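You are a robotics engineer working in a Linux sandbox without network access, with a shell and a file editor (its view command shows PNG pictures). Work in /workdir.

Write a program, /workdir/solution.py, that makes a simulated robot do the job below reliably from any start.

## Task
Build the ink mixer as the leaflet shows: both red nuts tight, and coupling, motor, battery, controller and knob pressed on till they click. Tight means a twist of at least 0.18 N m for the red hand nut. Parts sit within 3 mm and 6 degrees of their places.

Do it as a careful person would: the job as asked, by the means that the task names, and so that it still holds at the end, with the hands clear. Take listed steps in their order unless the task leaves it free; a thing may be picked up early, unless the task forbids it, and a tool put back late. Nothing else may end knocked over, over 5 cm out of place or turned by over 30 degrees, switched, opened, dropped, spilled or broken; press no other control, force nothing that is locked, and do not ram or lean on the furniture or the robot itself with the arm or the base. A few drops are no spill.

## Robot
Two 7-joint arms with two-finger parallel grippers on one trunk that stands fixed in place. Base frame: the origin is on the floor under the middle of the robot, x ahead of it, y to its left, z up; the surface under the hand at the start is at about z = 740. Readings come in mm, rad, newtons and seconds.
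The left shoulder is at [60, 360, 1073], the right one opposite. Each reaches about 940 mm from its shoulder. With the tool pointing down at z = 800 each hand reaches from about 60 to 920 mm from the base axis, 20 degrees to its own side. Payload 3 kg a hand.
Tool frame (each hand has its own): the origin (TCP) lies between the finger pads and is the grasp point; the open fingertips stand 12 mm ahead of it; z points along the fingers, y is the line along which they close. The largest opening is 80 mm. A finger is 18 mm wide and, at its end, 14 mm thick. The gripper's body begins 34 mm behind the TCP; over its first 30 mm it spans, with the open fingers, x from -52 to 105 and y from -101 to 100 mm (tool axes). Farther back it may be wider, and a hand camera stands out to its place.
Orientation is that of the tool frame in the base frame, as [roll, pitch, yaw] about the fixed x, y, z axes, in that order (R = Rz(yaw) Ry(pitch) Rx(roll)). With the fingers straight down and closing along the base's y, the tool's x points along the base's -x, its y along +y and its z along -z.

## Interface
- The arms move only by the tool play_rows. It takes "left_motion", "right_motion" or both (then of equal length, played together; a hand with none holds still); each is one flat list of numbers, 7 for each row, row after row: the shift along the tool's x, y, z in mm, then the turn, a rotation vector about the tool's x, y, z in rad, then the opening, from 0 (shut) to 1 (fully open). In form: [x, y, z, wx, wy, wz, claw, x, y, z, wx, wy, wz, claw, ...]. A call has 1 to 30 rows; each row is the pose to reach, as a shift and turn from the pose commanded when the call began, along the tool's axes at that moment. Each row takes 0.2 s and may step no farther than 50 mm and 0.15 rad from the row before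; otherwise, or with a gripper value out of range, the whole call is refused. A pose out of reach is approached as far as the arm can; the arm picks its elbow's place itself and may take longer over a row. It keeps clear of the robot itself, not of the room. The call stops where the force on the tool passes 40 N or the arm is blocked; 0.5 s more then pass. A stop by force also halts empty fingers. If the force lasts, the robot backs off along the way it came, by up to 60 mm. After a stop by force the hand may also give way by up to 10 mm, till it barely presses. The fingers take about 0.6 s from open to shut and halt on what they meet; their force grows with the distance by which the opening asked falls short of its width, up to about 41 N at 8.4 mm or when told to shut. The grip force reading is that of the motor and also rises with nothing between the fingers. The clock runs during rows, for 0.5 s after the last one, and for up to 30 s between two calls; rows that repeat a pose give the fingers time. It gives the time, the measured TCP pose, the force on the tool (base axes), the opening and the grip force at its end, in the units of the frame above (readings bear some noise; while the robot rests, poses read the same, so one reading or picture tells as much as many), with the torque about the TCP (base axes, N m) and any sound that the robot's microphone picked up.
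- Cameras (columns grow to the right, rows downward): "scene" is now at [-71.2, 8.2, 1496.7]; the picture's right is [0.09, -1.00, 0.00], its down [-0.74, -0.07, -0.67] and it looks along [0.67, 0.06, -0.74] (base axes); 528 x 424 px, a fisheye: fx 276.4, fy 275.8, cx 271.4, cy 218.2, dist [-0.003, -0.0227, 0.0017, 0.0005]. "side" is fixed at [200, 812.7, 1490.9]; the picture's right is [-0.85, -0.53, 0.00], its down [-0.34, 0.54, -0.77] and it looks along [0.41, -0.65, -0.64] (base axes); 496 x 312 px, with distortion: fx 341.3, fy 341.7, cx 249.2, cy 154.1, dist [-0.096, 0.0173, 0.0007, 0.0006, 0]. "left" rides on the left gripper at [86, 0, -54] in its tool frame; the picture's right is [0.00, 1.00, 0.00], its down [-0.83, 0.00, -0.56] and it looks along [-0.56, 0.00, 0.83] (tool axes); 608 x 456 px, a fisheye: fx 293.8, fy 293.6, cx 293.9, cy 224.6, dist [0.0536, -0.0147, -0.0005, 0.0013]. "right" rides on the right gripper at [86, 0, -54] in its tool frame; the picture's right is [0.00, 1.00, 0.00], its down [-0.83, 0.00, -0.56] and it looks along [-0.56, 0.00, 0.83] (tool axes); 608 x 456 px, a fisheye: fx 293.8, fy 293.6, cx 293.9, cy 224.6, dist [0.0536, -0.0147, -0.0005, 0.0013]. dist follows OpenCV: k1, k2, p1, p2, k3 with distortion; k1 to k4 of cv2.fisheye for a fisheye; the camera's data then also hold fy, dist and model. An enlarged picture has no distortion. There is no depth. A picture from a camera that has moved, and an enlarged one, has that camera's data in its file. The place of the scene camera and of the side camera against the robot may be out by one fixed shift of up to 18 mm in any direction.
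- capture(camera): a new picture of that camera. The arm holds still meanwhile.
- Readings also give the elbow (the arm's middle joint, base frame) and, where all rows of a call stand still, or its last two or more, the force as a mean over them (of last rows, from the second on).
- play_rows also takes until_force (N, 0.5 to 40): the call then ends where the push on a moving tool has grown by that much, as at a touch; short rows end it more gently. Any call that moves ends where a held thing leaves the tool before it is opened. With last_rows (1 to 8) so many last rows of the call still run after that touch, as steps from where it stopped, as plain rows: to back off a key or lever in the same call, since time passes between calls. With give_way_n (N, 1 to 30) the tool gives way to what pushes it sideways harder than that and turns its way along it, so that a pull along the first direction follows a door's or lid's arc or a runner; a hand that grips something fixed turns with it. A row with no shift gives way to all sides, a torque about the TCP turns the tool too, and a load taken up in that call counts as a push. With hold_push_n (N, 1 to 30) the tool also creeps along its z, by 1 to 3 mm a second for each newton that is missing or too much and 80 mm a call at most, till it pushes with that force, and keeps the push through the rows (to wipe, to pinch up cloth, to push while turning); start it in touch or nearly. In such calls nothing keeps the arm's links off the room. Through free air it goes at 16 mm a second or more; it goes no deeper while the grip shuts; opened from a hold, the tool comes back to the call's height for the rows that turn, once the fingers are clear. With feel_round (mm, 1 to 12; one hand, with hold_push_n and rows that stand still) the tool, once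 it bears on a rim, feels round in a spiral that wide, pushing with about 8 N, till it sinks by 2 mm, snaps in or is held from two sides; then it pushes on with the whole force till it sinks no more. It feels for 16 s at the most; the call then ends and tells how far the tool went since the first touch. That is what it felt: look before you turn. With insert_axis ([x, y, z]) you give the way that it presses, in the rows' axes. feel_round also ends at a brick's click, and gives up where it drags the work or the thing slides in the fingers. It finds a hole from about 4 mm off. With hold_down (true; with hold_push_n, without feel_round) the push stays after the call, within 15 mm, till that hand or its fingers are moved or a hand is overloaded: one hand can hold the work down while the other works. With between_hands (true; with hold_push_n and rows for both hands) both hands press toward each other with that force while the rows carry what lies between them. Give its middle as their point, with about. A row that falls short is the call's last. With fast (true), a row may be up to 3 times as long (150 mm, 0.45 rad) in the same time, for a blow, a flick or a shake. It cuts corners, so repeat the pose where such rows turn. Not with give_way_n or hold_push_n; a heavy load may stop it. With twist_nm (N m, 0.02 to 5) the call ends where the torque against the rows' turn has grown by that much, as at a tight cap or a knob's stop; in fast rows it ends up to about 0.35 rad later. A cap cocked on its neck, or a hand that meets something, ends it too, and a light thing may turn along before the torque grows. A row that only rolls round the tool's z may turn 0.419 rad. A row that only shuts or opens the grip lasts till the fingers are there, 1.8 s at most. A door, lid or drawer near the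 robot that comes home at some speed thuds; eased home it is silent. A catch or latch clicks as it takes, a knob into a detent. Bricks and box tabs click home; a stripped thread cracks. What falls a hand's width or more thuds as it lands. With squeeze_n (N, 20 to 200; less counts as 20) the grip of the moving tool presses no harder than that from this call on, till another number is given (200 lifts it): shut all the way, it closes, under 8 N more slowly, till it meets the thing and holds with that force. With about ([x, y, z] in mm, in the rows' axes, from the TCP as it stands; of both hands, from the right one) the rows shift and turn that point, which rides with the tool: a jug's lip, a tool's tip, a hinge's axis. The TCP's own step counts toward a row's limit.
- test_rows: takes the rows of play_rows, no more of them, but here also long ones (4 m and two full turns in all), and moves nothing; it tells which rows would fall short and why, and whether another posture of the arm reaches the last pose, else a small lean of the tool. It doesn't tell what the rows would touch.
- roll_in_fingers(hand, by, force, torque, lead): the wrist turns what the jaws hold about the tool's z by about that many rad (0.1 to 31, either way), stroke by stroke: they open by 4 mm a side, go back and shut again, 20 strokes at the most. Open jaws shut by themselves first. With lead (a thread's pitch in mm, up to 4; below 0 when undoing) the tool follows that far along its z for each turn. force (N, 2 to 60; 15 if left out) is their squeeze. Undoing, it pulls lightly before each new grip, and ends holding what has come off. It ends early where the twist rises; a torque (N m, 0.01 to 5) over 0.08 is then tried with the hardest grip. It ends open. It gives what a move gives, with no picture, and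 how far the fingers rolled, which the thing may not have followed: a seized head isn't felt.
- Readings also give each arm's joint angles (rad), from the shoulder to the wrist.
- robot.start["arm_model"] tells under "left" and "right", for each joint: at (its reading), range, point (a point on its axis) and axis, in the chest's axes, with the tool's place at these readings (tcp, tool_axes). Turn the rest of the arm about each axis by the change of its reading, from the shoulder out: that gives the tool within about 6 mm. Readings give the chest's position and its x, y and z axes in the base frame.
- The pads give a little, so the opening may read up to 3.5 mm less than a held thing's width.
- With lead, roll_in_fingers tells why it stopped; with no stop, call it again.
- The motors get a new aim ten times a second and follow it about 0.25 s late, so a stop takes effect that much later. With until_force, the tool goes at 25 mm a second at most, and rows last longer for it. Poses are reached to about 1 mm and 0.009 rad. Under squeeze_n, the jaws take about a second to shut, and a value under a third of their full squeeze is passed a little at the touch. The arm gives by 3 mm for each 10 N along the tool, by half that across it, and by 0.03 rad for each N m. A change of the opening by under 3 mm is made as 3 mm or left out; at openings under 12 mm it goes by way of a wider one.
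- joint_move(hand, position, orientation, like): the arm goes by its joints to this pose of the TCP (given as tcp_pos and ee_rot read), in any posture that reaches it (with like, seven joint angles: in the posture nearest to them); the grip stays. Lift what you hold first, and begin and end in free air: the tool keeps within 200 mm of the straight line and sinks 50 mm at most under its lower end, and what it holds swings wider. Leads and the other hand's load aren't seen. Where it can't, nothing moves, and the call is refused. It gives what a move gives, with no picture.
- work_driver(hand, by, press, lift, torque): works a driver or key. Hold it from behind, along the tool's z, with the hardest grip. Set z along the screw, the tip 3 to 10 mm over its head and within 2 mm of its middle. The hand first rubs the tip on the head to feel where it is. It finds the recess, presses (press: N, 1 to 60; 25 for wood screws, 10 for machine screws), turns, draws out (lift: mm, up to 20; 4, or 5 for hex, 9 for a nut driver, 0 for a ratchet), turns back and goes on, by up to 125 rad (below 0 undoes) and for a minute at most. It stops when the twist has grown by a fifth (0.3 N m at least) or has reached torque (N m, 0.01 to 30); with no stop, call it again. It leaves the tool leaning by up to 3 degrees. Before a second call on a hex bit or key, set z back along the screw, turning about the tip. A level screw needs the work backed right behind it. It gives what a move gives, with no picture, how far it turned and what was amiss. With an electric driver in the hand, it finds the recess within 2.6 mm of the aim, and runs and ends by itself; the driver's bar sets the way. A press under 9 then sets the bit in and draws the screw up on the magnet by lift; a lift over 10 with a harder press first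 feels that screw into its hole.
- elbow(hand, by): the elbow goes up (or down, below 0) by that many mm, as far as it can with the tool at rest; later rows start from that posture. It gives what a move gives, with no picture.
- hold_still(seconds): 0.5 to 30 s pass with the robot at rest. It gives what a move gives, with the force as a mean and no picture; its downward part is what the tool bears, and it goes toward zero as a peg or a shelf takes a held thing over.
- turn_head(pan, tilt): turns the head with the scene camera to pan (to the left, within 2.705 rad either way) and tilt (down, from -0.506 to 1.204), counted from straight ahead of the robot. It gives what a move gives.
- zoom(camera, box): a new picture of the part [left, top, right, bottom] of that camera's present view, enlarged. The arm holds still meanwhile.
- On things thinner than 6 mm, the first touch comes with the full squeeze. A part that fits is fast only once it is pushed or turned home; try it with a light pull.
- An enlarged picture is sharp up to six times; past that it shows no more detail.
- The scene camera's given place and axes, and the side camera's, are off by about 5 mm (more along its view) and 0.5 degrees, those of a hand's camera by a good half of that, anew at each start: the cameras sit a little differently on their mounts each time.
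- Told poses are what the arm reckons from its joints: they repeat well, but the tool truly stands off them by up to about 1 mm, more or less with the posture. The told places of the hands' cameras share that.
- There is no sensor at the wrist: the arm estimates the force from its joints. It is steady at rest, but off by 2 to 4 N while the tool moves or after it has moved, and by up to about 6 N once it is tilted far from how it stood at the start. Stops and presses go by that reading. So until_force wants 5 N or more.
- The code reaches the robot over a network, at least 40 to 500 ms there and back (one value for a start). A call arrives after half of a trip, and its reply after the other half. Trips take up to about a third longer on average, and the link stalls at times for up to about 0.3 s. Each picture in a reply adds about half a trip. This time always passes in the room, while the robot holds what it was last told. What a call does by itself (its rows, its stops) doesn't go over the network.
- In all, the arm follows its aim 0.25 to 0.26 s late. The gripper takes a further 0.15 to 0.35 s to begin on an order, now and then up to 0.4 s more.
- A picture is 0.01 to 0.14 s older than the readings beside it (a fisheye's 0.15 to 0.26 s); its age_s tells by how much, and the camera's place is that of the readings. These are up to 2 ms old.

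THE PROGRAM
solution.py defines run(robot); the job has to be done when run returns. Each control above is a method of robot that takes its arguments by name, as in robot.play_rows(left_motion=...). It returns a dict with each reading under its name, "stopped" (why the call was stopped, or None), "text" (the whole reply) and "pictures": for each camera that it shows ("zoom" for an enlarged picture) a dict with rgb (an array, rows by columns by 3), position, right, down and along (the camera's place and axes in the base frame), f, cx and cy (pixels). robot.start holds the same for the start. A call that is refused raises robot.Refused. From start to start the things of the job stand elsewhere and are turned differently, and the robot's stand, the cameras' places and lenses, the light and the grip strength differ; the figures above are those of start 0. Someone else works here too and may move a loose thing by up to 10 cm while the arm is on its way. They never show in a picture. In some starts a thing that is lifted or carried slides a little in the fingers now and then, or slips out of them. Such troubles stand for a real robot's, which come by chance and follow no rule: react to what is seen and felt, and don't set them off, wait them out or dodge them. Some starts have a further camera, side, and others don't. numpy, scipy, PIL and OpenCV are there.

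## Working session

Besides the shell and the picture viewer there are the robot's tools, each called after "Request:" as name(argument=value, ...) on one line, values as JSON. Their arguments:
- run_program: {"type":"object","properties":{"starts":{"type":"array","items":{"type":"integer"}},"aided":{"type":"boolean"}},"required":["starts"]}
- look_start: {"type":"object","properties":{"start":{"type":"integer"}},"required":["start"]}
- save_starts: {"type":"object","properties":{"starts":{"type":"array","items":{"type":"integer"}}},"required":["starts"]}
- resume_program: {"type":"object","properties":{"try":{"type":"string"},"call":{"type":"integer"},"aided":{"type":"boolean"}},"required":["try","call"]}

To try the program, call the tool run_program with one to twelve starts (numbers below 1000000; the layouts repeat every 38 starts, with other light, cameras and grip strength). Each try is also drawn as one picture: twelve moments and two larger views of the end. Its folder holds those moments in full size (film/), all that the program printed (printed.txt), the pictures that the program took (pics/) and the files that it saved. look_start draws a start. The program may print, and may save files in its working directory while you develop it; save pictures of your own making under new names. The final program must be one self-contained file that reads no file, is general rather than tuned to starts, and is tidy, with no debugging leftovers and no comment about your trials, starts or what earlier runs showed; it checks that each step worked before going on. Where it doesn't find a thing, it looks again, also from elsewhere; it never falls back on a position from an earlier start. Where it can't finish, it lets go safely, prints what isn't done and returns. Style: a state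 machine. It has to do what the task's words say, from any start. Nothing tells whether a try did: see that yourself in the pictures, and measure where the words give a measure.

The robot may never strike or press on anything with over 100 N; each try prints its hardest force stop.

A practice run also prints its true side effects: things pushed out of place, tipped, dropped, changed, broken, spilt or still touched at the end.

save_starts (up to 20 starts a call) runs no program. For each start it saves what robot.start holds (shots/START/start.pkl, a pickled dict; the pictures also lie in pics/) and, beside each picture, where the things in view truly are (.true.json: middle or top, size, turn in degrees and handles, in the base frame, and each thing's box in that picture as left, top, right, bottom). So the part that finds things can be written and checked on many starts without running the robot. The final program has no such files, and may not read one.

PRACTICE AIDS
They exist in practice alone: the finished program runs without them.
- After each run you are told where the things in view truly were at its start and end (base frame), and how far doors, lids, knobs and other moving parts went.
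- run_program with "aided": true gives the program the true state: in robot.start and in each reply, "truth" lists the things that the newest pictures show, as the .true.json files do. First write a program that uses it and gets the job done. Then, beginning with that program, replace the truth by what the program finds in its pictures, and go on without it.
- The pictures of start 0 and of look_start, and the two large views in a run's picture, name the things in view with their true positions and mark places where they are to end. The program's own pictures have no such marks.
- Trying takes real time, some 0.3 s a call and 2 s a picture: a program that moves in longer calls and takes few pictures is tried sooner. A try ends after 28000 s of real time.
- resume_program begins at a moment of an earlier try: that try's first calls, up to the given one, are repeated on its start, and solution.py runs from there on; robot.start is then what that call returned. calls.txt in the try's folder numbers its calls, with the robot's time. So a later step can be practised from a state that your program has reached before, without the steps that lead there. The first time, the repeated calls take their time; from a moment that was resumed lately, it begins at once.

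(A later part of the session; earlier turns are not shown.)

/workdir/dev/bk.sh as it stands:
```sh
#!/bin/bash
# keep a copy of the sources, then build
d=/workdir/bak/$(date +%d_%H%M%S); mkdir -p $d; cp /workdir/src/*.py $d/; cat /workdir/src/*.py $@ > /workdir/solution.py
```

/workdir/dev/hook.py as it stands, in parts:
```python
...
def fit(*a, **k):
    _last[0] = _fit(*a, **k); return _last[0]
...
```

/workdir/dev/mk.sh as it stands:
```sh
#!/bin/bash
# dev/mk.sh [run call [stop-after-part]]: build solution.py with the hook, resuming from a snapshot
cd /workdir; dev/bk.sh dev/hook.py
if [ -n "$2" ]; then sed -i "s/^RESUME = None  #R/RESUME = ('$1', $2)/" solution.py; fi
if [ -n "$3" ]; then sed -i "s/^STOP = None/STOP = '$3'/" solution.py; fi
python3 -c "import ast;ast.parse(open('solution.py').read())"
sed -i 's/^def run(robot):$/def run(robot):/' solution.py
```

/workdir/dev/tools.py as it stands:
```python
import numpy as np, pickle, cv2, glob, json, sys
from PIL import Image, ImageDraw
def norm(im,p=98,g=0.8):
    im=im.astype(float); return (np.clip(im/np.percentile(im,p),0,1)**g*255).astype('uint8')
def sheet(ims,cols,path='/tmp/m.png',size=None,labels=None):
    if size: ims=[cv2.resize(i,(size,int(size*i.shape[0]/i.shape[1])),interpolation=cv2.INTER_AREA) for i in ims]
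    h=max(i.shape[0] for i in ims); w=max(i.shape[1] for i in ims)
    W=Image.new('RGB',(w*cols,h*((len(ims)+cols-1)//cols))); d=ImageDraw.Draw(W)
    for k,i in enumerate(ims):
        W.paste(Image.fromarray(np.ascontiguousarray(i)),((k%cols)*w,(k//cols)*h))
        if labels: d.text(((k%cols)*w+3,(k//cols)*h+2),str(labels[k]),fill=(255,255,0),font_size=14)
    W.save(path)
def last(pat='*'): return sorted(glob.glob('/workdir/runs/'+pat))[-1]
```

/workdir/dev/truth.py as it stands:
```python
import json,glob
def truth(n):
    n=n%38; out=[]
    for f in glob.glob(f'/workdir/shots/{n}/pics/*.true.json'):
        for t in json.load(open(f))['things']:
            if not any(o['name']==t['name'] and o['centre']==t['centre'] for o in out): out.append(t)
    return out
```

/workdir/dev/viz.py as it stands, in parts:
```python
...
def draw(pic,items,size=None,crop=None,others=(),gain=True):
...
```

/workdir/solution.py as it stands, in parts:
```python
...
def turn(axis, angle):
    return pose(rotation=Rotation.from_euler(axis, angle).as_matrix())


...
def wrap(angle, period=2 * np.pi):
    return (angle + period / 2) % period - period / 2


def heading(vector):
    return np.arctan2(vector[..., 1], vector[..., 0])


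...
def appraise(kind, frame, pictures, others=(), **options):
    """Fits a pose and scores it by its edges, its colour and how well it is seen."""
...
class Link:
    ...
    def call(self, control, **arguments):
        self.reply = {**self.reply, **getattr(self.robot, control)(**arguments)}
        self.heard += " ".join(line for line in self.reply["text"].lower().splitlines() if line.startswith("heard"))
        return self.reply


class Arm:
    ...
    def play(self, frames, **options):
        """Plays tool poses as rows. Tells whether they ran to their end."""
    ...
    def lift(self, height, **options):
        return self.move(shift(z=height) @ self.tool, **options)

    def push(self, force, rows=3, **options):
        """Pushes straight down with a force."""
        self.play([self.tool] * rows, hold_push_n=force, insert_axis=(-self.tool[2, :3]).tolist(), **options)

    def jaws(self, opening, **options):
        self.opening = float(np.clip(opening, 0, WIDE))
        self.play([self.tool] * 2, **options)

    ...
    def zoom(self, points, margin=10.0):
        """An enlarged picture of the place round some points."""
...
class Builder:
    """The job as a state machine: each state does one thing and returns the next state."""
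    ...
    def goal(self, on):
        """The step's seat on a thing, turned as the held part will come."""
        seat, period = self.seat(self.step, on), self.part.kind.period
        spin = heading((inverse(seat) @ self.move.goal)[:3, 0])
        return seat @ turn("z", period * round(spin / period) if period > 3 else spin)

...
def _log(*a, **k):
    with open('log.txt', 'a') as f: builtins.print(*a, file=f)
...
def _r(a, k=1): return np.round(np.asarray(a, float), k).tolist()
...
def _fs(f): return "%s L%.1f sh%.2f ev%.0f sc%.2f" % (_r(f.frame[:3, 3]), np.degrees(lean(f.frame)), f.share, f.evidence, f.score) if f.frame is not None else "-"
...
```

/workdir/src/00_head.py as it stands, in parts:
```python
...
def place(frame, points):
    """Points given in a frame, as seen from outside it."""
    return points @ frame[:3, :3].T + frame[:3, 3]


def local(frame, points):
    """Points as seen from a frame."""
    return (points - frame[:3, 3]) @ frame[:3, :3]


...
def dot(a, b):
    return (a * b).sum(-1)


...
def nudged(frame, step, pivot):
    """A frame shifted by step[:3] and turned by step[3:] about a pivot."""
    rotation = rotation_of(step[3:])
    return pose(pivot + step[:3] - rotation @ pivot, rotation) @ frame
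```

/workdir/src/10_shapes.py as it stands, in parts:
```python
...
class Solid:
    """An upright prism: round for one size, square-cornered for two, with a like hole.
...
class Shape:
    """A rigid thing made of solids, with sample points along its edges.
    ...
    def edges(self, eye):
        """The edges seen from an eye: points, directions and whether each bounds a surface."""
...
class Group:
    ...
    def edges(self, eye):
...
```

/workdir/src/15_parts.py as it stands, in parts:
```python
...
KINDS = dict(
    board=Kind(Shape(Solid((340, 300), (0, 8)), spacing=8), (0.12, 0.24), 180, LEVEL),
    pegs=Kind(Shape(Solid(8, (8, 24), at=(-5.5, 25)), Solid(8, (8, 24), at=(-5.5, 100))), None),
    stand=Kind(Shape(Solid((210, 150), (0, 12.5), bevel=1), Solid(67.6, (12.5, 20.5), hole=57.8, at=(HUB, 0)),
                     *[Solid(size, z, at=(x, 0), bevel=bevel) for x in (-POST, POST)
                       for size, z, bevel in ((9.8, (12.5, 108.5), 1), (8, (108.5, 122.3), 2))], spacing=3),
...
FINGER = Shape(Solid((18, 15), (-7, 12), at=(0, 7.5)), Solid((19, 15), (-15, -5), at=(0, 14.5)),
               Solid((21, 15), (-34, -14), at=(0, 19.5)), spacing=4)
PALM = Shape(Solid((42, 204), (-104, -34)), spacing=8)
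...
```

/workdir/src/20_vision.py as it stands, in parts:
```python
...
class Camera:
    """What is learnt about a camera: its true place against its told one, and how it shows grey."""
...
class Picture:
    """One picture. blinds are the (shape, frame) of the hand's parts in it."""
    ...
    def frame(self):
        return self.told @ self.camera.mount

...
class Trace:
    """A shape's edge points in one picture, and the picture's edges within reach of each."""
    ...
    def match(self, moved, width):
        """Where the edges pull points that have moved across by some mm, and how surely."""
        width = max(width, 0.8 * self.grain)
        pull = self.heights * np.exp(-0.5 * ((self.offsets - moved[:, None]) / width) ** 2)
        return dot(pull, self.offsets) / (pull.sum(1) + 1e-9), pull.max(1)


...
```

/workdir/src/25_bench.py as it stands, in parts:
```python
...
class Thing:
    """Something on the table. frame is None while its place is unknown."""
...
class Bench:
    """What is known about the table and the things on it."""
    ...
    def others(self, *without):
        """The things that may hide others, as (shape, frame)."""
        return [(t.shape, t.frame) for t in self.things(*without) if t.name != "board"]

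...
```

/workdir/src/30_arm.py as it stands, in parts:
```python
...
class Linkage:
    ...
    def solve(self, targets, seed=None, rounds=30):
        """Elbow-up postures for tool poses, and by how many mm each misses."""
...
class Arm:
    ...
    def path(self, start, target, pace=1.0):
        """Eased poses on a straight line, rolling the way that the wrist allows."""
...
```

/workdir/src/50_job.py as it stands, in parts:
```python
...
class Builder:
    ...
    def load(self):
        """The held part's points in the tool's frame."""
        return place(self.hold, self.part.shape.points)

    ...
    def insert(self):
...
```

View /workdir/runs/018_start0/film.png

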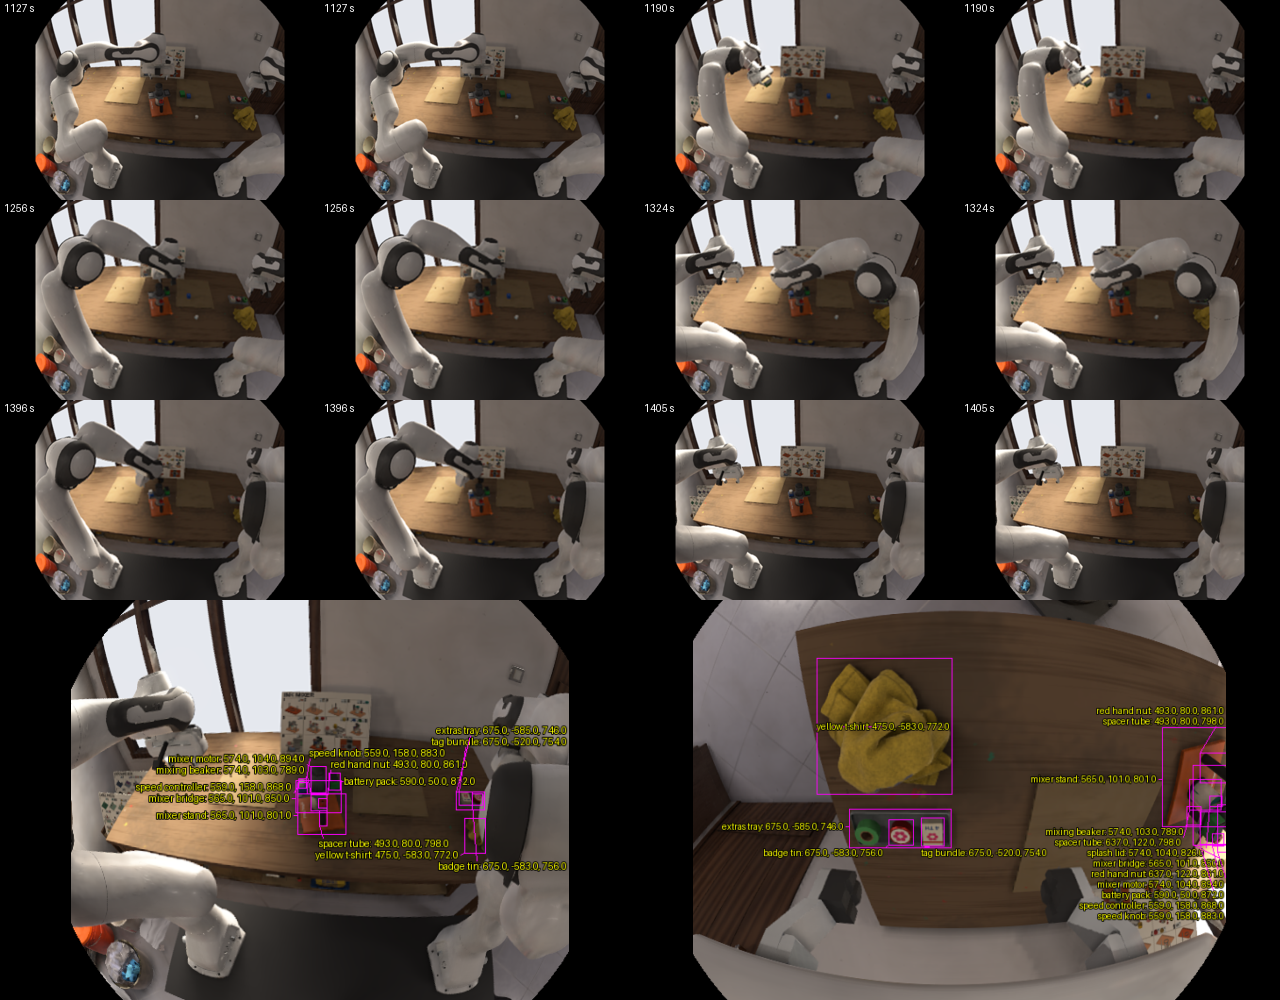

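```bash
cd /workdir && cat dev/dims.py; python3 - <<'E'
import sys; sys.path.insert(0,'dev')
from truth import truth
for t in truth(0): print({k:v for k,v in t.items() if k not in('box',)})
E
ls runs/018_start0 runs/018_start0/pics | head -30; ls runs/01[3-6]_start0/pics | wc -l
```

```text
from viz import *
from scipy.spatial import cKDTree
B={}
B['stand']=(lambda d:Shape(Solid((210,150),(0,d['t']),bevel=1.5),Solid(d['ro'],(d['t'],d['rz']),hole=d['ri'],at=(d['rx'],0)),*[Solid(s,z,at=(x,0)) for x in (d['p0'],d['p1']) for s,z in ((d['pd'],(d['t'],d['pz'])),(d['sd'],(d['pz'],d['top'])))],spacing=2),dict(t=12,ro=67,rz=19,ri=57.4,rx=-10,p0=-75,p1=75,pd=10,pz=110,sd=8,top=123))
B['beaker']=(lambda d:Shape(Solid(56,(0,d['h']),hole=d['i'],bevel=.3),Solid(d['i'],(0,3),seen=False)),dict(i=50,h=70))
B['paddle']=(lambda d:Shape(Solid((d['w'],d['t']),(0,d['h'])),Solid((d['t'],d['w']),(0,d['h'])),Solid(d['d'],(d['z'],116),bevel=2)),dict(w=46,t=3,h=24,d=12,z=20))
B['lid']=(lambda d:Shape(Solid(58,(d['z'],16),hole=d['i']),Solid(d['o'],(0,d['z']),hole=d['i'])),dict(z=6,i=15,o=48))
B['spacer']=(lambda d:Shape(Solid(24,(0,d['h']),hole=d['i'])),dict(i=11.5,h=88))
B['bridge']=(lambda d:Shape(Solid((186,d['w']),(0,d['t'])),Solid((d['cw'],152),(0,d['t']),at=(d['x'],0)),Solid(d['ro'],(d['t'],d['rz']),hole=d['ri'],at=(d['x'],0)),
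   Solid((d['bx'],d['by']),(d['t'],d['bz']),hole=(d['bix'],d['biy']),at=(d['x'],d['b'])),Solid((d['cx'],d['cy']),(d['t'],d['cz']),hole=(d['cix'],d['ciy']),at=(d['x'],d['c'])),
   mouths=[(d['h0'],0,d['t'],d['hd']),(d['h1'],0,d['t'],d['hd']),(d['x'],0,d['t'],d['md'])],spacing=2),dict(w=32,t=10,cw=58,x=-10,ro=56,rz=15,ri=49.4,bx=57,by=37,bz=17,bix=51,biy=31,b=55,cx=47,cy=37,cz=17,cix=41,ciy=31,c=-55,h0=-75,h1=75,hd=11.5,md=18))
B['bush']=(lambda d:Shape(Solid(28,(d['z'],17),hole=d['i']),Solid(d['o'],(0,d['z']),hole=d['i']),spacing=1),dict(z=8,i=13,o=17))
B['nut']=(lambda d:Shape(Solid(28,(d['z'],18),hole=d['i'],lobes=(6,d['l'])),Solid(d['o'],(0,d['z']),hole=d['i']),spacing=1),dict(z=5,i=8,l=2.4,o=18))
B['coupling']=(lambda d:Shape(Solid(24,(0,d['z']),hole=13),Solid(d['o'],(d['z'],19),lobes=(6,d['l'])),spacing=1),dict(z=11,o=23.5,l=2))
B['controller']=(lambda d:Shape(Solid((40,30),(0,d['z']),bevel=1),Solid(d['d'],(d['z'],d['h']),at=(d['x'],0),bevel=1.5),spacing=1),dict(z=22,d=6,h=31,x=0))
B['knob']=(lambda d:Shape(Solid(24,(0,d['z']),hole=6),Solid(d['o'],(d['z'],18)),spacing=1),dict(z=11,o=23.2))
B['battery']=(lambda d:Shape(Solid((50,30),(0,d['z']),bevel=1),Solid((d['x'],d['y']),(d['z'],40),bevel=1)),dict(z=36,x=46,y=26))
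def fitdims(k,views,build=None,d=None):
    if build is None: build,d=B[k]
    d=dict(d); keys=list(d); frs=[v[1] for v in views]
    for reach in (2.5,1.5,1,.8,.6,.6):
        sh=build(d); var=[build({**d,q:d[q]+.11}) for q in keys]
        n=len(keys)+6*len(views); A=np.diag(np.r_[np.ones(len(keys))*2,np.tile([.01,.01,.01,3e4,3e4,1],len(views))]); b=np.zeros(n); Ls=[];ts=[]
        for j,(pic,_) in enumerate(views):
            frs[j]=fit(sh,frs[j],[pic],reaches=(reach*1.5,reach),freedom=(5,5,5,.01,.01,.1)).frame
            t=Trace(pic,sh,frs[j],reach,()); L=np.zeros((len(t.points),n))
            for i,v in enumerate(var):
                P=place(frs[j],v.edges(local(frs[j],pic.eye))[0]); dd,ix=cKDTree(P).query(t.points)
                L[:,i]=np.where(dd<.2,dot(P[ix]-t.points,t.across)/.11,0)
            L[:,len(keys)+6*j:len(keys)+6*j+6]=np.c_[t.across,np.cross(t.points-place(frs[j],sh.centre),t.across)]
            Ls.append(L);ts.append(t)
        st=np.zeros(n)
        for w in (.5,.4,.3,.3):
            S=A.copy();b=np.zeros(n)
            for t,L in zip(ts,Ls):
                aim,sure=t.match(L@st,w*reach); W=sure*t.extent*np.where(t.contour,1,.3)
                S+=(L.T*W)@L; b+=L.T@(W*aim)
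            st=np.linalg.solve(S,b)
        for i,q in enumerate(keys): d[q]+=st[i]
        for j in range(len(views)): frs[j]=nudged(frs[j],st[len(keys)+6*j:len(keys)+6*j+6],place(frs[j],sh.centre))
    sh=build(d)
    print(k,{q:round(float(v),2) for q,v in d.items()},[round(float(fit(sh,f,[v[0]],reaches=(.8,)).share),2) for v,f in zip(views,frs)])
    return sh,frs
if __name__=='__main__':
    o=pickle.load(open('runs/006_start0/out.pkl','rb')); ims=[]
    for k in B:
        sh=B[k][0](B[k][1]); views=[]
        for i,(h,t,p,r) in enumerate(o):
            if t=='cal' or kind(t)!=k or i==30: continue
            pic=Picture(p,np.eye(4)); fr=true_frame(t,sh)
            if k=='battery':
                c=[shift(*t['centre'])@turn('z',np.radians(t['yaw']))@turn('x',a)@shift(*-sh.centre) for a in (np.pi/2,-np.pi/2)]
            else: c=[fr]
            f=max((fit(sh,x,[pic],reaches=(6,3,1.5,.8),freedom=(10,10,10,.01,.01,.2)) for x in c),key=lambda f:f.evidence)
            views.append((pic,f.frame))
        sh,frs=fitdims(k,views)
        if k in('stand','bridge'): ims+=[draw(v[0],[(sh,f)]) for v,f in zip(views,frs)][:2]
        if k in('nut','coupling'): ims+=[draw(views[1][0],[(sh,frs[1])])]
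    sheet(ims,3)
{'name': 'mixer stand', 'centre': [709.0, 102.0, 801.0], 'size': [210.0, 150.0, 123.0], 'yaw': -167.0, 'tilt': 0, 'foot_top_z': [740.0, 863.0]}
{'name': 'mixing beaker', 'centre': [799.0, 522.0, 783.0], 'size': [56.0, 56.0, 70.0], 'yaw': 94.0, 'tilt': 0, 'foot_top_z': [748.0, 818.0]}
{'name': 'stirring paddle', 'centre': [684.0, 415.0, 806.0], 'size': [46.0, 46.0, 116.0], 'yaw': -123.0, 'tilt': 0, 'foot_top_z': [748.0, 864.0]}
{'name': 'splash lid', 'centre': [867.0, 407.0, 756.0], 'size': [58.0, 58.0, 16.0], 'yaw': 59.0, 'tilt': 0, 'foot_top_z': [748.0, 764.0]}
{'name': 'spacer tube', 'centre': [625.0, 567.0, 792.0], 'size': [24.0, 24.0, 88.0], 'yaw': -34.0, 'tilt': 0, 'foot_top_z': [748.0, 836.0]}
{'name': 'spacer tube', 'centre': [676.0, 553.0, 792.0], 'size': [24.0, 24.0, 88.0], 'yaw': -61.0, 'tilt': 0, 'foot_top_z': [748.0, 836.0]}
{'name': 'mixer bridge', 'centre': [805.0, -150.0, 756.0], 'size': [186.0, 152.0, 17.0], 'yaw': -90.0, 'tilt': 0, 'foot_top_z': [748.0, 765.0]}
{'name': 'shaft bush', 'centre': [750.0, 426.0, 756.0], 'size': [28.0, 28.0, 17.0], 'yaw': 81.0, 'tilt': 0, 'foot_top_z': [748.0, 765.0]}
{'name': 'red hand nut', 'centre': [564.0, -79.0, 757.0], 'size': [28.0, 28.0, 18.0], 'yaw': 150.0, 'tilt': 0, 'foot_top_z': [748.0, 766.0]}
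{'name': 'red hand nut', 'centre': [591.0, -243.0, 757.0], 'size': [28.0, 28.0, 18.0], 'yaw': 105.0, 'tilt': 0, 'foot_top_z': [748.0, 766.0]}
{'name': 'drive coupling', 'centre': [578.0, 416.0, 757.0], 'size': [24.0, 24.0, 19.0], 'yaw': 74.0, 'tilt': 0, 'foot_top_z': [748.0, 767.0]}
{'name': 'mixer motor', 'centre': [614.0, 288.0, 772.0], 'size': [48.0, 48.0, 84.0], 'yaw': 84.0, 'tilt': 90, 'foot_top_z': [748.0, 796.0]}
{'name': 'battery pack', 'centre': [680.0, -69.0, 763.0], 'size': [50.0, 30.0, 40.0], 'yaw': -170.0, 'tilt': 90, 'foot_top_z': [748.0, 778.0]}
{'name': 'speed controller', 'centre': [665.0, -123.0, 763.0], 'size': [40.0, 30.0, 31.0], 'yaw': -176.0, 'tilt': 0, 'foot_top_z': [748.0, 779.0]}
{'name': 'speed knob', 'centre': [468.0, -173.0, 749.0], 'size': [24.0, 24.0, 18.0], 'yaw': 24.0, 'tilt': 0, 'foot_top_z': [740.0, 758.0]}
{'name': 'mixer parts board', 'centre': [730.0, -175.0, 744.0], 'size': [300.0, 340.0, 8.0], 'yaw': -90.0, 'tilt': 0, 'foot_top_z': [740.0, 748.0]}
runs/018_start0:
calls.txt
dev.pkl
film
film.png
log.txt
pics
printed.txt
solution.py

runs/018_start0/pics:
372_zoom.json
372_zoom.png
379_zoom.json
379_zoom.png
381_zoom.json
381_zoom.png
386_zoom.json
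386_zoom.png
394_zoom.json
394_zoom.png
400_zoom.json
400_zoom.png
402_zoom.json
402_zoom.png
405_zoom.json
405_zoom.png
412_zoom.json
412_zoom.png
419_zoom.json
329
```

```bash
cd /workdir && cat runs/018_start0/pics/372_zoom.json | head -c 700; echo; head -12 runs/018_start0/calls.txt | cut -c1-150; tail -3 runs/018_start0/calls.txt | cut -c1-150; for r in 013 014 015 016; do ls runs/${r}_start0/pics/*.png | wc -l; python3 -c "
import pickle
d=pickle.load(open('runs/${r}_start0/dev.pkl','rb')); print([(r['what'][:5],r['n']) for r in d['recs']][:60])"; done
```

```text
{"position": [674.5, 105.2, 1031.3], "right": [0.0087, -1.0, -0.0006], "down": [-0.7345, -0.0068, 0.6786], "along": [-0.6786, -0.0054, -0.7345], "f": 507.0, "cx": 298.8, "cy": 377.0, "age_s": 0.222}
1 3.3 s play_rows
2 6.1 s play_rows
3 6.3 s capture
4 10.7 s play_rows
5 10.9 s capture
6 13.3 s play_rows
7 13.6 s capture
8 16.5 s play_rows
9 16.8 s capture
10 19.9 s play_rows
11 20.2 s capture
12 25.9 s play_rows
420 1401.8 s play_rows
421 1403.5 s elbow
422 1404.8 s play_rows
46
[('track', 30), ('track', 37), ('recog', 41), ('recog', 43), ('recog', 45), ('measu', 53), ('track', 53), ('measu', 55), ('track', 55), ('track', 63), ('recog', 67), ('measu', 75), ('track', 75), ('track', 83), ('recog', 88), ('measu', 96), ('track', 96), ('track', 105), ('recog', 109), ('measu', 118), ('recog', 127), ('measu', 136), ('recog', 144), ('measu', 152), ('recog', 160), ('measu', 169), ('recog', 177), ('measu', 185), ('recog', 193)]
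53
[('recog', 109), ('measu', 117), ('track', 117), ('track', 125), ('recog', 129), ('measu', 138), ('track', 138), ('track', 148), ('recog', 153), ('measu', 161), ('track', 161), ('track', 169), ('recog', 174), ('measu', 182), ('recog', 190), ('measu', 198), ('recog', 206), ('measu', 214), ('recog', 222), ('measu', 230), ('recog', 238), ('measu', 246), ('recog', 254), ('measu', 262), ('recog', 270), ('measu', 278), ('recog', 286), ('measu', 294), ('recog', 302)]
27
[('recog', 174), ('measu', 182), ('track', 182), ('track', 191), ('recog', 196), ('measu', 204), ('track', 204), ('track', 217), ('recog', 221), ('measu', 229), ('track', 229), ('track', 242), ('recog', 247), ('measu', 255), ('track', 255), ('track', 264), ('recog', 268)]
35
[('recog', 268), ('recog', 281), ('measu', 290), ('recog', 298), ('measu', 306), ('track', 306), ('track', 315), ('recog', 321), ('recog', 329), ('recog', 337), ('recog', 345), ('recog', 353), ('recog', 361), ('recog', 369), ('recog', 377), ('recog', 385)]
```

```bash
cd /workdir && cat > dev/rec.py <<'E'
from viz import *
import functools
@functools.lru_cache(None)
def index(run):
    return [(f, json.load(open(f))) for f in sorted(glob.glob(f'/workdir/runs/{run}/pics/*.json')) if not f.endswith('true.json')]
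def dev(run): return pickle.load(open(f'/workdir/runs/{run}/dev.pkl','rb'))
def picture(run, p, camera=None):
    raw=p['raw']
    f=min(index(run), key=lambda e: np.abs(np.array(e[1]['position'])-raw['position']).sum()+abs(e[1]['f']-raw['f'])+abs(e[1]['cx']-raw['cx'])+100*abs(e[1].get('age_s',0)-raw.get('age_s',0)))[0]
    if camera is None:
        camera=Camera(); camera.mount,camera.grey=p['mount'],p['grey']
    pic=Picture({**raw,'rgb':np.array(Image.open(f[:-5]+'.png').convert('RGB'))},camera,list(zip((FINGER,FINGER,PALM),p['blinds'])))
    pic.n=p['n']; return pic
def bench_of(d):
    parts=[Thing(p['name']) for p in d['parts']]
    for p,v in zip(parts,d['parts']): p.__dict__.update(v)
    B=Bench(parts); B.clutter,B.top,B.stand.frame=d['clutter'],d['top'],d['stand']; B.fixtures=[Thing(*t) for t in d['fix']]
    return B
def r1(a,k=1): return np.round(np.asarray(a,float),k).tolist()
E
cat > /tmp/a.py <<'E'
import sys; sys.path.insert(0,'/workdir/dev')
from rec import *
d=dev('013_start0'); ims=[]
for r in d['recs']:
    if r['what']=='track_mixer' and r['n'] in (30,37,53,63):
        B=bench_of(r['after'])
        for p in r['pics'][:1]:
            pic=picture('013_start0',p); ims.append(draw(pic,[(B.stand.shape,B.stand.frame)])); print(pic.rgb.shape)
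sheet(ims,2)
E
python3 /tmp/a.py
```

```text
(608, 608, 3)
(608, 608, 3)
(608, 608, 3)
(608, 608, 3)
```

View /tmp/m.png

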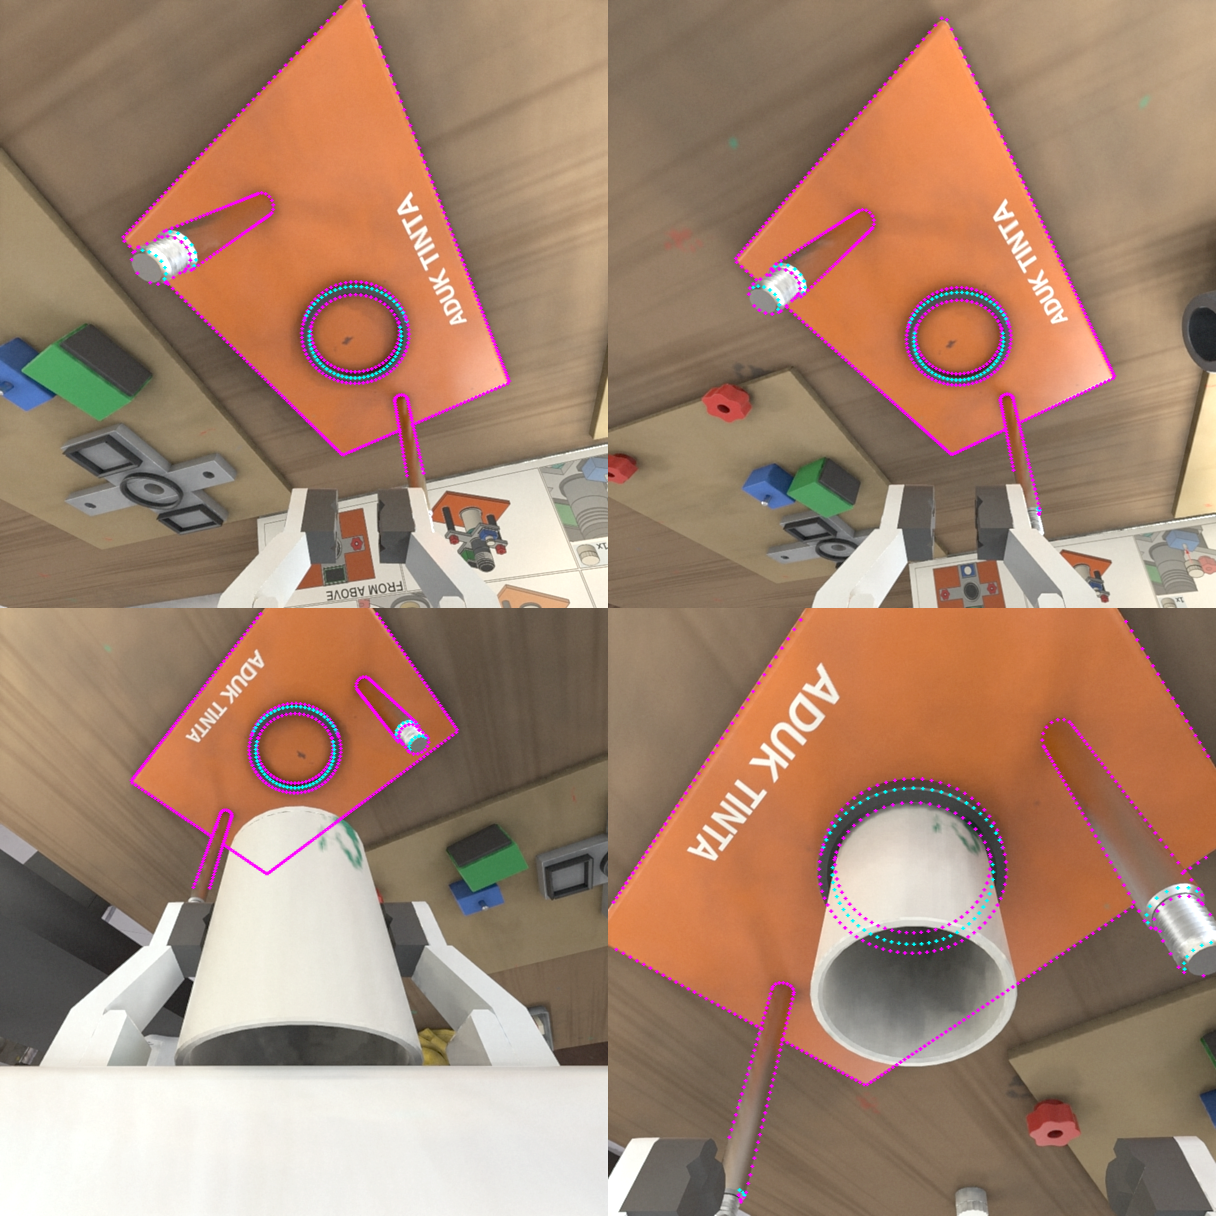

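```bash
cd /workdir && cat > dev/dims2.py <<'E'
from rec import *
from scipy.spatial import cKDTree
def fitdims(k,views,build,d,prior=2,tilt=3e4):
    d=dict(d); keys=list(d); frs=[v[1] for v in views]
    for reach in (2.5,1.5,1,.8,.6,.6):
        sh=build(d); var=[build({**d,q:d[q]+.11}) for q in keys]
        n=len(keys)+6*len(views); A=np.diag(np.r_[np.ones(len(keys))*prior,np.tile([.01,.01,.01,tilt,tilt,1],len(views))]); Ls=[];ts=[]
        for j,(pic,_,oth) in enumerate(views):
            frs[j]=fit(sh,frs[j],[pic],reaches=(reach*1.5,reach),freedom=(5,5,5,.01,.01,.1),others=oth).frame
            t=Trace(pic,sh,frs[j],reach,oth); L=np.zeros((len(t.points),n))
            for i,v in enumerate(var):
                P=place(frs[j],v.edges(local(frs[j],pic.eye))[0]); dd,ix=cKDTree(P).query(t.points)
                L[:,i]=np.where(dd<.2,dot(P[ix]-t.points,t.across)/.11,0)
            L[:,len(keys)+6*j:len(keys)+6*j+6]=np.c_[t.across,np.cross(t.points-place(frs[j],sh.centre),t.across)]
            Ls.append(L);ts.append(t)
        st=np.zeros(n)
        for w in (.5,.4,.3,.3):
            S=A.copy();b=np.zeros(n)
            for t,L in zip(ts,Ls):
                aim,sure=t.match(L@st,w*reach); W=sure*t.extent*np.where(t.contour,1,.3)
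                S+=(L.T*W)@L; b+=L.T@(W*aim)
            st=np.linalg.solve(S,b)
        for i,q in enumerate(keys): d[q]+=st[i]
        for j in range(len(views)): frs[j]=nudged(frs[j],st[len(keys)+6*j:len(keys)+6*j+6],place(frs[j],sh.centre))
    sh=build(d)
    print(k,{q:round(float(v),2) for q,v in d.items()},[round(float(fit(sh,f,[v[0]],reaches=(.8,),others=v[2]).share),2) for v,f in zip(views,frs)])
    return sh,frs
E
cat > /tmp/a.py <<'E'
import sys; sys.path.insert(0,'/workdir/dev')
from dims2 import *
d=dev('013_start0'); views=[]
for r in d['recs']:
    if r['what']=='track_mixer':
        B=bench_of(r['after'])
        for p in r['pics']:
            views.append((picture('013_start0',p),B.stand.frame,B.others(B.stand)))
def build(d):
    t=d.get('t',14)
    return Shape(Solid((d.get('L',210),d.get('W',150)),(0,t),bevel=d['b']),Solid(d['ro'],(t,d['rz']),hole=d['ri'],at=(-10,0),bevel=d['rb']),*[Solid(s,z,at=(x,0),bevel=b) for x in (-75,75) for s,z,b in ((d['pd'],(t,d['pz']),d['pb']),(d['sd'],(d['pz'],d['top']),d['sb']))],spacing=2)
D=dict(b=2,ro=67.6,rz=22,ri=57.8,rb=.5,pd=10,pz=110,sd=8,top=123,pb=1,sb=1)
sh,frs=fitdims('stand',views,build,D)
print([r1(f[2,3]) for f in frs])
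sh,frs=fitdims('stand',views,build,{**D,'t':14,'L':210,'W':150})
print([r1(f[2,3]) for f in frs])
ims=[draw(v[0],[(sh,f)],crop=(place(f,np.array(P,float)),h),size=300) for v,f in list(zip(views,frs))[4:6] for P,h in (((-10,0,20),45),((75,0,112),15),((-75,0,112),15),((0,70,10),25))]
sheet(ims,4)
E
python3 /tmp/a.py
```

```text
stand {'b': 3.46, 'ro': 67.43, 'rz': 19.68, 'ri': 57.46, 'rb': -1.09, 'pd': 9.81, 'pz': 107.42, 'sd': 7.99, 'top': 122.46, 'pb': -1.3, 'sb': 2.72} [0.85, 0.87, 0.86, 0.86, 0.87, 0.83, 0.76, 0.85, 0.91, 0.83, 0.83, 0.82]
[741.2, 741.0, 741.4, 741.3, 741.3, 741.9, 741.8, 742.3, 741.6, 741.6, 741.7, 741.5]
stand {'b': 4.16, 'ro': 67.54, 'rz': 21.04, 'ri': 57.42, 'rb': -1.11, 'pd': 9.81, 'pz': 109.16, 'sd': 7.99, 'top': 124.17, 'pb': -1.23, 'sb': 2.74, 't': 15.45, 'L': 210.44, 'W': 150.53} [0.85, 0.86, 0.87, 0.86, 0.87, 0.84, 0.76, 0.85, 0.88, 0.84, 0.79, 0.79]
[739.7, 739.4, 739.6, 739.9, 739.6, 740.1, 740.0, 740.4, 739.9, 739.7, 739.9, 739.7]
```

View /tmp/m.png

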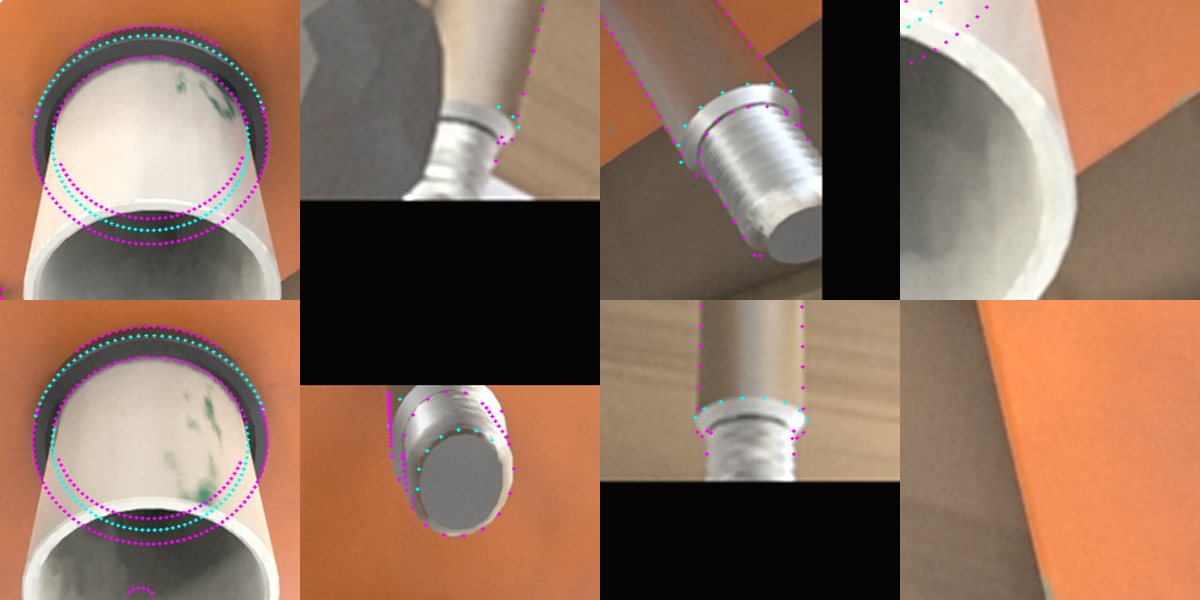

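```bash
cd /workdir && python3 - <<'E'
s=open('/tmp/a.py').read()
s=s[:s.index('def build')]+'''
def build(d):
    t=14
    return Shape(Solid((210,150),(0,t),bevel=d['b']),Solid(d['ro'],(t,d['rz']),hole=d['ri'],at=(-10,0),bevel=.2),*[Solid(s,z,at=(x,0),bevel=b) for x in (-75,75) for s,z,b in ((d['pd'],(t,d['pz']),.2),(d['sd'],(d['pz'],121),.2),(d['td'],(121,123),.2))],spacing=2)
D=dict(b=2,ro=67.6,rz=20,ri=57.8,pd=10,pz=108,sd=8,td=6)
sh,frs=fitdims('stand',views,build,D)
print([r1(f[2,3]) for f in frs])
print([r1(fit(v[0] and KINDS['stand'].shape,v[1],[v[0]],others=v[2]).share,2) for v in views])
print([r1(fit(v[0] and KINDS['stand'].shape,v[1],[v[0]],others=v[2]).frame[2,3],1) for v in views])
'''
open('/tmp/a.py','w').write(s)
E
python3 /tmp/a.py
```

```text
stand {'b': 2.61, 'ro': 67.57, 'rz': 21.12, 'ri': 57.04, 'pd': 9.9, 'pz': 109.46, 'sd': 7.99, 'td': 5.95} [0.81, 0.83, 0.83, 0.86, 0.86, 0.84, 0.7, 0.8, 0.87, 0.86, 0.8, 0.81]
[740.5, 740.3, 740.7, 740.5, 740.3, 740.9, 740.7, 740.9, 740.8, 740.7, 740.7, 740.5]
[0.83, 0.85, 0.82, 0.86, 0.82, 0.85, 0.78, 0.81, 0.85, 0.83, 0.8, 0.85]
[741.0, 740.8, 740.9, 741.1, 740.8, 740.8, 741.3, 740.9, 740.9, 740.6, 740.9, 740.7]
```

```bash
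cd /workdir && cat runs/01[3-6]_start0/log.txt | grep -B3 "seat error" | grep "check\|seat error" | cut -c1-150 | paste - - | sed 's/\s\+/ /g'; python3 - <<'E'
import pickle
d=pickle.load(open('runs/018_start0/dev.pkl','rb'))
for p in d['post']:
    if p[0] in (356,357,358,359,384,385,386,387,411,412,413,414): print(p[0],p[1],p[5])
E
grep -h "hand=.*lead" runs/015_start0/log.txt | cut -c1-420
```

```text
[121] t292 check spacer seat error [-0.2, -0.2, 0.9] [636.6, 122.3, 754.0] L0.3 sh0.77 ev134 sc0.45
[144] t356 check spacer seat error [-0.3, -0.2, 1.0] [492.7, 80.5, 754.2] L0.3 sh0.77 ev143 sc0.43
[165] t405 check bridge seat error [-0.2, 0.0, 1.0] [564.7, 100.4, 842.3] L0.2 sh0.70 ev1066 sc0.50
[187] t459 check bush seat error [0.6, 0.4, -0.7] [573.5, 103.3, 844.0] L1.6 sh0.84 ev100 sc0.59
[213] t713 check nut seat error [-0.2, -0.2, 0.0] [637.4, 121.2, 854.1] L3.4 sh0.72 ev79 sc0.54
[238] t930 check nut seat error [-0.0, -0.6, 0.0] [492.9, 80.0, 853.3] L2.5 sh0.64 ev63 sc0.48
[260] t987 check coupling seat error [-0.7, 0.4, -0.0] [574.4, 103.3, 862.3] L0.9 sh0.79 ev118 sc0.58
[311] t1118 check motor seat error [-0.0, 0.0, 0.0] [573.9, 103.8, 852.6] L0.0 sh0.72 ev449 sc0.52
356 play_rows [589.8, 49.7, 887.1]
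357 play_rows [589.8, 49.4, 881.6]
358 play_rows [589.8, 49.4, 881.5]
359 play_rows [589.2, 49.7, 898.3]
384 play_rows [559.5, 157.0, 876.6]
385 play_rows [559.5, 157.1, 876.5]
386 play_rows [560.0, 157.4, 875.5]
387 play_rows [558.7, 157.4, 891.1]
411 play_rows [558.8, 158.8, 892.5]
412 play_rows [558.6, 159.2, 891.1]
413 play_rows [558.5, 159.2, 891.1]
414 play_rows [559.0, 158.4, 907.6]
     #209 r hand=right by=31 lead=1.25 torqu=0.3 at [637.4, 121.2, 876.5] F[0.0, -1.0, 2.0] w43.7 fingers rolled: 18.326 | strokes: 7
     #210 r hand=right by=31 lead=1.25 torqu=0.3 at [637.6, 120.5, 874.1] F[0.0, -0.0, 3.0] w43.9 fingers rolled: 15.533 | strokes: 6
     #211 r hand=right by=31 lead=1.25 torqu=0.3 at [637.5, 121.2, 873.9] F[0.0, 0.0, 2.0] w43.2 fingers rolled: 7.4 | strokes: 8 | stopped: the twist at the wrist rose to the torque asked for
     #234 r hand=right by=31 lead=1.25 torqu=0.3 at [493.3, 79.4, 877.8] F[0.0, -1.0, 2.0] w42.9 fingers rolled: 18.5 | strokes: 7
     #235 r hand=right by=31 lead=1.25 torqu=0.3 at [493.2, 79.4, 875.8] F[0.0, -0.0, 2.0] w42.9 fingers rolled: 15.708 | strokes: 6
     #236 r hand=right by=31 lead=1.25 torqu=0.3 at [492.7, 78.9, 875.8] F[-0.0, -2.0, 2.0] w43.7 fingers rolled: 4.555 | strokes: 4 | stopped: the twist at the wrist rose to the torque asked for
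```

```bash
cd /workdir && grep -n "^\[" runs/015_start0/log.txt | sed -n 1,60p | grep -i "nut" | cut -c1-60 | tr '\n' ';'; cat > dev/x3.py <<'E'


def _show(J, tag):
    r = J.link.reply; s = J.arm.side
    _log(tag, _r(r[s + "_tcp_pos"]), "F", _r(r[s + "_ft_force"]), "M", _r(r[s + "_moment"], 3), "w", r[s + "_gripper_width"], r[s + "_gripper_force"], [l for l in r["text"].splitlines() if l.strip() and not l.startswith(_STD)])
def _x(self):
    arm = self.arm
    arm.push(30, rows=12); _show(self, "pushed")
    self.link.call("hold_still", seconds=1); _show(self, "still")
    arm.lift(3); _show(self, "up3")
    arm.lift(3); _show(self, "up3")
    arm.lift(3); _show(self, "up3")
    arm.jaws(62); _show(self, "open")
    arm.jaws(62); _show(self, "open")
    arm.lift(40); _show(self, "up40")
    arm.jaws(12); _show(self, "shut")
    arm.lift(-40, until_force=7); _show(self, "touch")
    arm.lift(-14, until_force=28, pace=0.05); _show(self, "press")
    arm.lift(20); _show(self, "up20")
    return None
_x.__name__ = "press"
Builder.press = _x
E
dev/mk.sh 018_start0 356; cat dev/x3.py >> solution.py
```

```text
21:[191] t467 locate nut;23:[196] t484 plan nut;25:[196] t484 pick nut;29:[202] t498 carry nut;32:[204] t503 insert nut;36:[208] t514 screw nut;40:[211] t710 release nut;41:[213] t713 check nut;44:[217] t721 next_step nut;45:[217] t721 locate nut;47:[221] t732 plan nut;49:[221] t732 pick nut;53:[227] t747 carry nut;56:[229] t750 insert nut;60:[233] t763 screw nut;64:[236] t928 release nut;65:[238] t930 check nut;68:[242] t942 next_step nut;
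```

Request:
resume_program(try="018_start0", call=356)

```text
start 0: the program ran to its end; ended at 1259 s after 12 calls; force stops 0; side effects: none; picture: runs/019_start0/film.png
truly, at the start (base frame, mm): mixer stand middle [709.0, 102.0, 801.0], turned -167.0 degrees; mixing beaker middle [799.0, 522.0, 783.0], turned 94.0 degrees; stirring paddle middle [684.0, 415.0, 806.0], turned -123.0 degrees; splash lid middle [867.0, 407.0, 756.0], turned 59.0 degrees; spacer tube middle [625.0, 567.0, 792.0], turned -34.0 degrees; spacer tube middle [676.0, 553.0, 792.0], turned -61.0 degrees; mixer bridge middle [805.0, -150.0, 756.0], turned -90.0 degrees; shaft bush middle [750.0, 426.0, 756.0], turned 81.0 degrees; red hand nut middle [564.0, -79.0, 757.0], turned 150.0 degrees; red hand nut middle [591.0, -243.0, 757.0], turned 105.0 degrees; drive coupling middle [578.0, 416.0, 757.0], turned 74.0 degrees; mixer motor middle [614.0, 288.0, 772.0], turned 84.0 degrees; battery pack middle [680.0, -69.0, 763.0], turned -170.0 degrees; speed controller middle [665.0, -123.0, 763.0], turned -176.0 degrees; speed knob middle [468.0, -173.0, 749.0], turned 24.0 degrees; mixer parts board middle [730.0, -175.0, 744.0], turned -90.0 degrees
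truly, at the end (base frame, mm): mixer stand middle [565.0, 101.0, 801.0], turned -164.0 degrees; mixing beaker middle [574.0, 103.0, 789.0], turned 95.0 degrees; splash lid middle [574.0, 104.0, 826.0], turned 45.0 degrees; spacer tube middle [493.0, 80.0, 798.0], turned -33.0 degrees; spacer tube middle [637.0, 122.0, 798.0], turned -60.0 degrees; mixer bridge middle [565.0, 101.0, 850.0], turned -164.0 degrees; red hand nut middle [493.0, 80.0, 861.0], turned 121.0 degrees; red hand nut middle [637.0, 122.0, 861.0], turned 57.0 degrees; mixer motor middle [574.0, 104.0, 894.0], turned -117.0 degrees; battery pack middle [590.0, 50.0, 872.0], turned 16.0 degrees; speed controller middle [665.0, -123.0, 763.0], turned -176.0 degrees; speed knob middle [468.0, -173.0, 749.0], turned 24.0 degrees; mixer parts board middle [730.0, -175.0, 744.0], turned -90.0 degrees; yellow t-shirt middle [475.0, -583.0, 772.0], its own corners (two of the hem, then the upper outer ends) [[470.0, -504.0, 741.0], [479.0, -576.0, 741.0], [376.0, -632.0, 741.0], [551.0, -528.0, 741.0]], the middle of its top edge [452.0, -667.0, 745.0], 21% lying open; tag bundle middle [675.0, -520.0, 754.0], turned -90.0 degrees; badge tin middle [675.0, -583.0, 756.0], turned -90.0 degrees
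```

```bash
cd /workdir && grep -v "#" runs/019_start0/log.txt | cut -c1-330; cat > dev/x4.py <<'E'


def _show(J, tag):
    r = J.link.reply; s = J.arm.side
    _log(tag, _r(r[s + "_tcp_pos"]), "j7 %.2f" % r[s + "_joint angles"][6], "F", _r(r[s + "_ft_force"]), "M", _r(r[s + "_moment"], 3), "w", r[s + "_gripper_width"], [l for l in r["text"].splitlines() if l.strip() and not l.startswith(_STD)], {k: r[k] for k in r if k not in ("text", "pictures") and not k.startswith(("left", "right", "chest", "head", "arm_"))} if "roll" in tag else "")
def _x(self):
    arm = self.arm
    def look(tag):
        p = arm.zoom(self.part.points); f = appraise(self.part.kind, self.part.frame, [p], self.bench.others(self.part)); _log("  look", tag, _fs(f), "yaw %.3f" % wrap(heading(f.frame[:3, 0]), np.pi / 3))
    self.part.frame = self.goal("stand"); look("tight")
    arm.jaws(0, squeeze_n=200); _show(self, "grip")
    for k in range(8):
        arm.play([arm.tool @ turn("z", -0.01)] * 2); _show(self, "undo")
    arm.jaws(40); look("undone")
    self.link.call("roll_in_fingers", hand=arm.side, by=31, lead=1.25, torque=0.3); _show(self, "roll.3"); look("0.3")
    self.link.call("roll_in_fingers", hand=arm.side, by=31, lead=1.25, torque=0.3); _show(self, "roll.3"); look("0.3")
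    for k in range(4):
        self.link.call("roll_in_fingers", hand=arm.side, by=-31, lead=-1.25, force=40); _show(self, "rollback")
        if arm.width < 30: break
    arm.lift(20); _show(self, "up"); arm.zoom(self.part.points, 30)
    return None
_x.__name__ = "release"
Builder.release = _x
E
dev/mk.sh 015_start0 211; cat dev/x4.py >> solution.py
```

```text
[356] t1239 press battery
pushed [589.8, 49.3, 881.5] F [-5.4, 6.4, 27.4] M [0.27, -0.3, -0.19] w 49.9 40.4 ['heard: snap']
still [589.8, 49.2, 881.1] F [-5.1, 5.9, 26.0] M [0.28, -0.41, -0.17] w 49.9 40.2 []
up3 [589.9, 49.3, 881.0] F [-5.4, 3.2, 22.4] M [0.26, -0.02, -0.49] w 49.9 40.3 []
up3 [589.9, 49.3, 881.1] F [-0.8, 1.3, 12.9] M [0.11, -0.48, -0.19] w 49.9 40.7 []
up3 [589.9, 49.3, 881.1] F [2.5, -0.4, 6.8] M [0.04, -0.23, 0.05] w 49.9 39.8 []
open [589.9, 49.3, 881.1] F [2.3, -0.1, 1.8] M [0.17, 0.1, -0.03] w 61.9 0.1 []
open [589.9, 49.3, 881.1] F [2.3, -0.1, 1.8] M [0.17, 0.1, -0.04] w 61.9 0.1 []
up40 [589.3, 49.6, 917.1] F [1.2, -0.9, 0.1] M [0.15, 0.24, -0.2] w 61.9 0.1 []
shut [589.3, 49.7, 917.2] F [1.2, -0.9, 0.1] M [0.15, 0.24, -0.19] w 12.2 0.0 []
touch [589.6, 49.1, 906.0] F [2.3, -1.1, 2.5] M [0.11, 0.14, -0.1] w 12.2 0.1 ["stopped in row 2 (left hand): the force on the tool changed by as much as was asked; the commanded pose now lies on the row's line, as far along as the tool got"]
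press [589.5, 48.9, 906.0] F [1.7, 0.0, 1.5] M [0.11, 0.21, -0.06] w 12.0 0.1 ["stopped in row 9 (left hand): the force on the tool changed by as much as was asked; the commanded pose now lies on the row's line, as far along as the tool got"]
up20 [589.2, 49.3, 925.9] F [2.2, -1.2, 0.2] M [0.34, 0.34, -0.06] w 12.2 0.0 []
```

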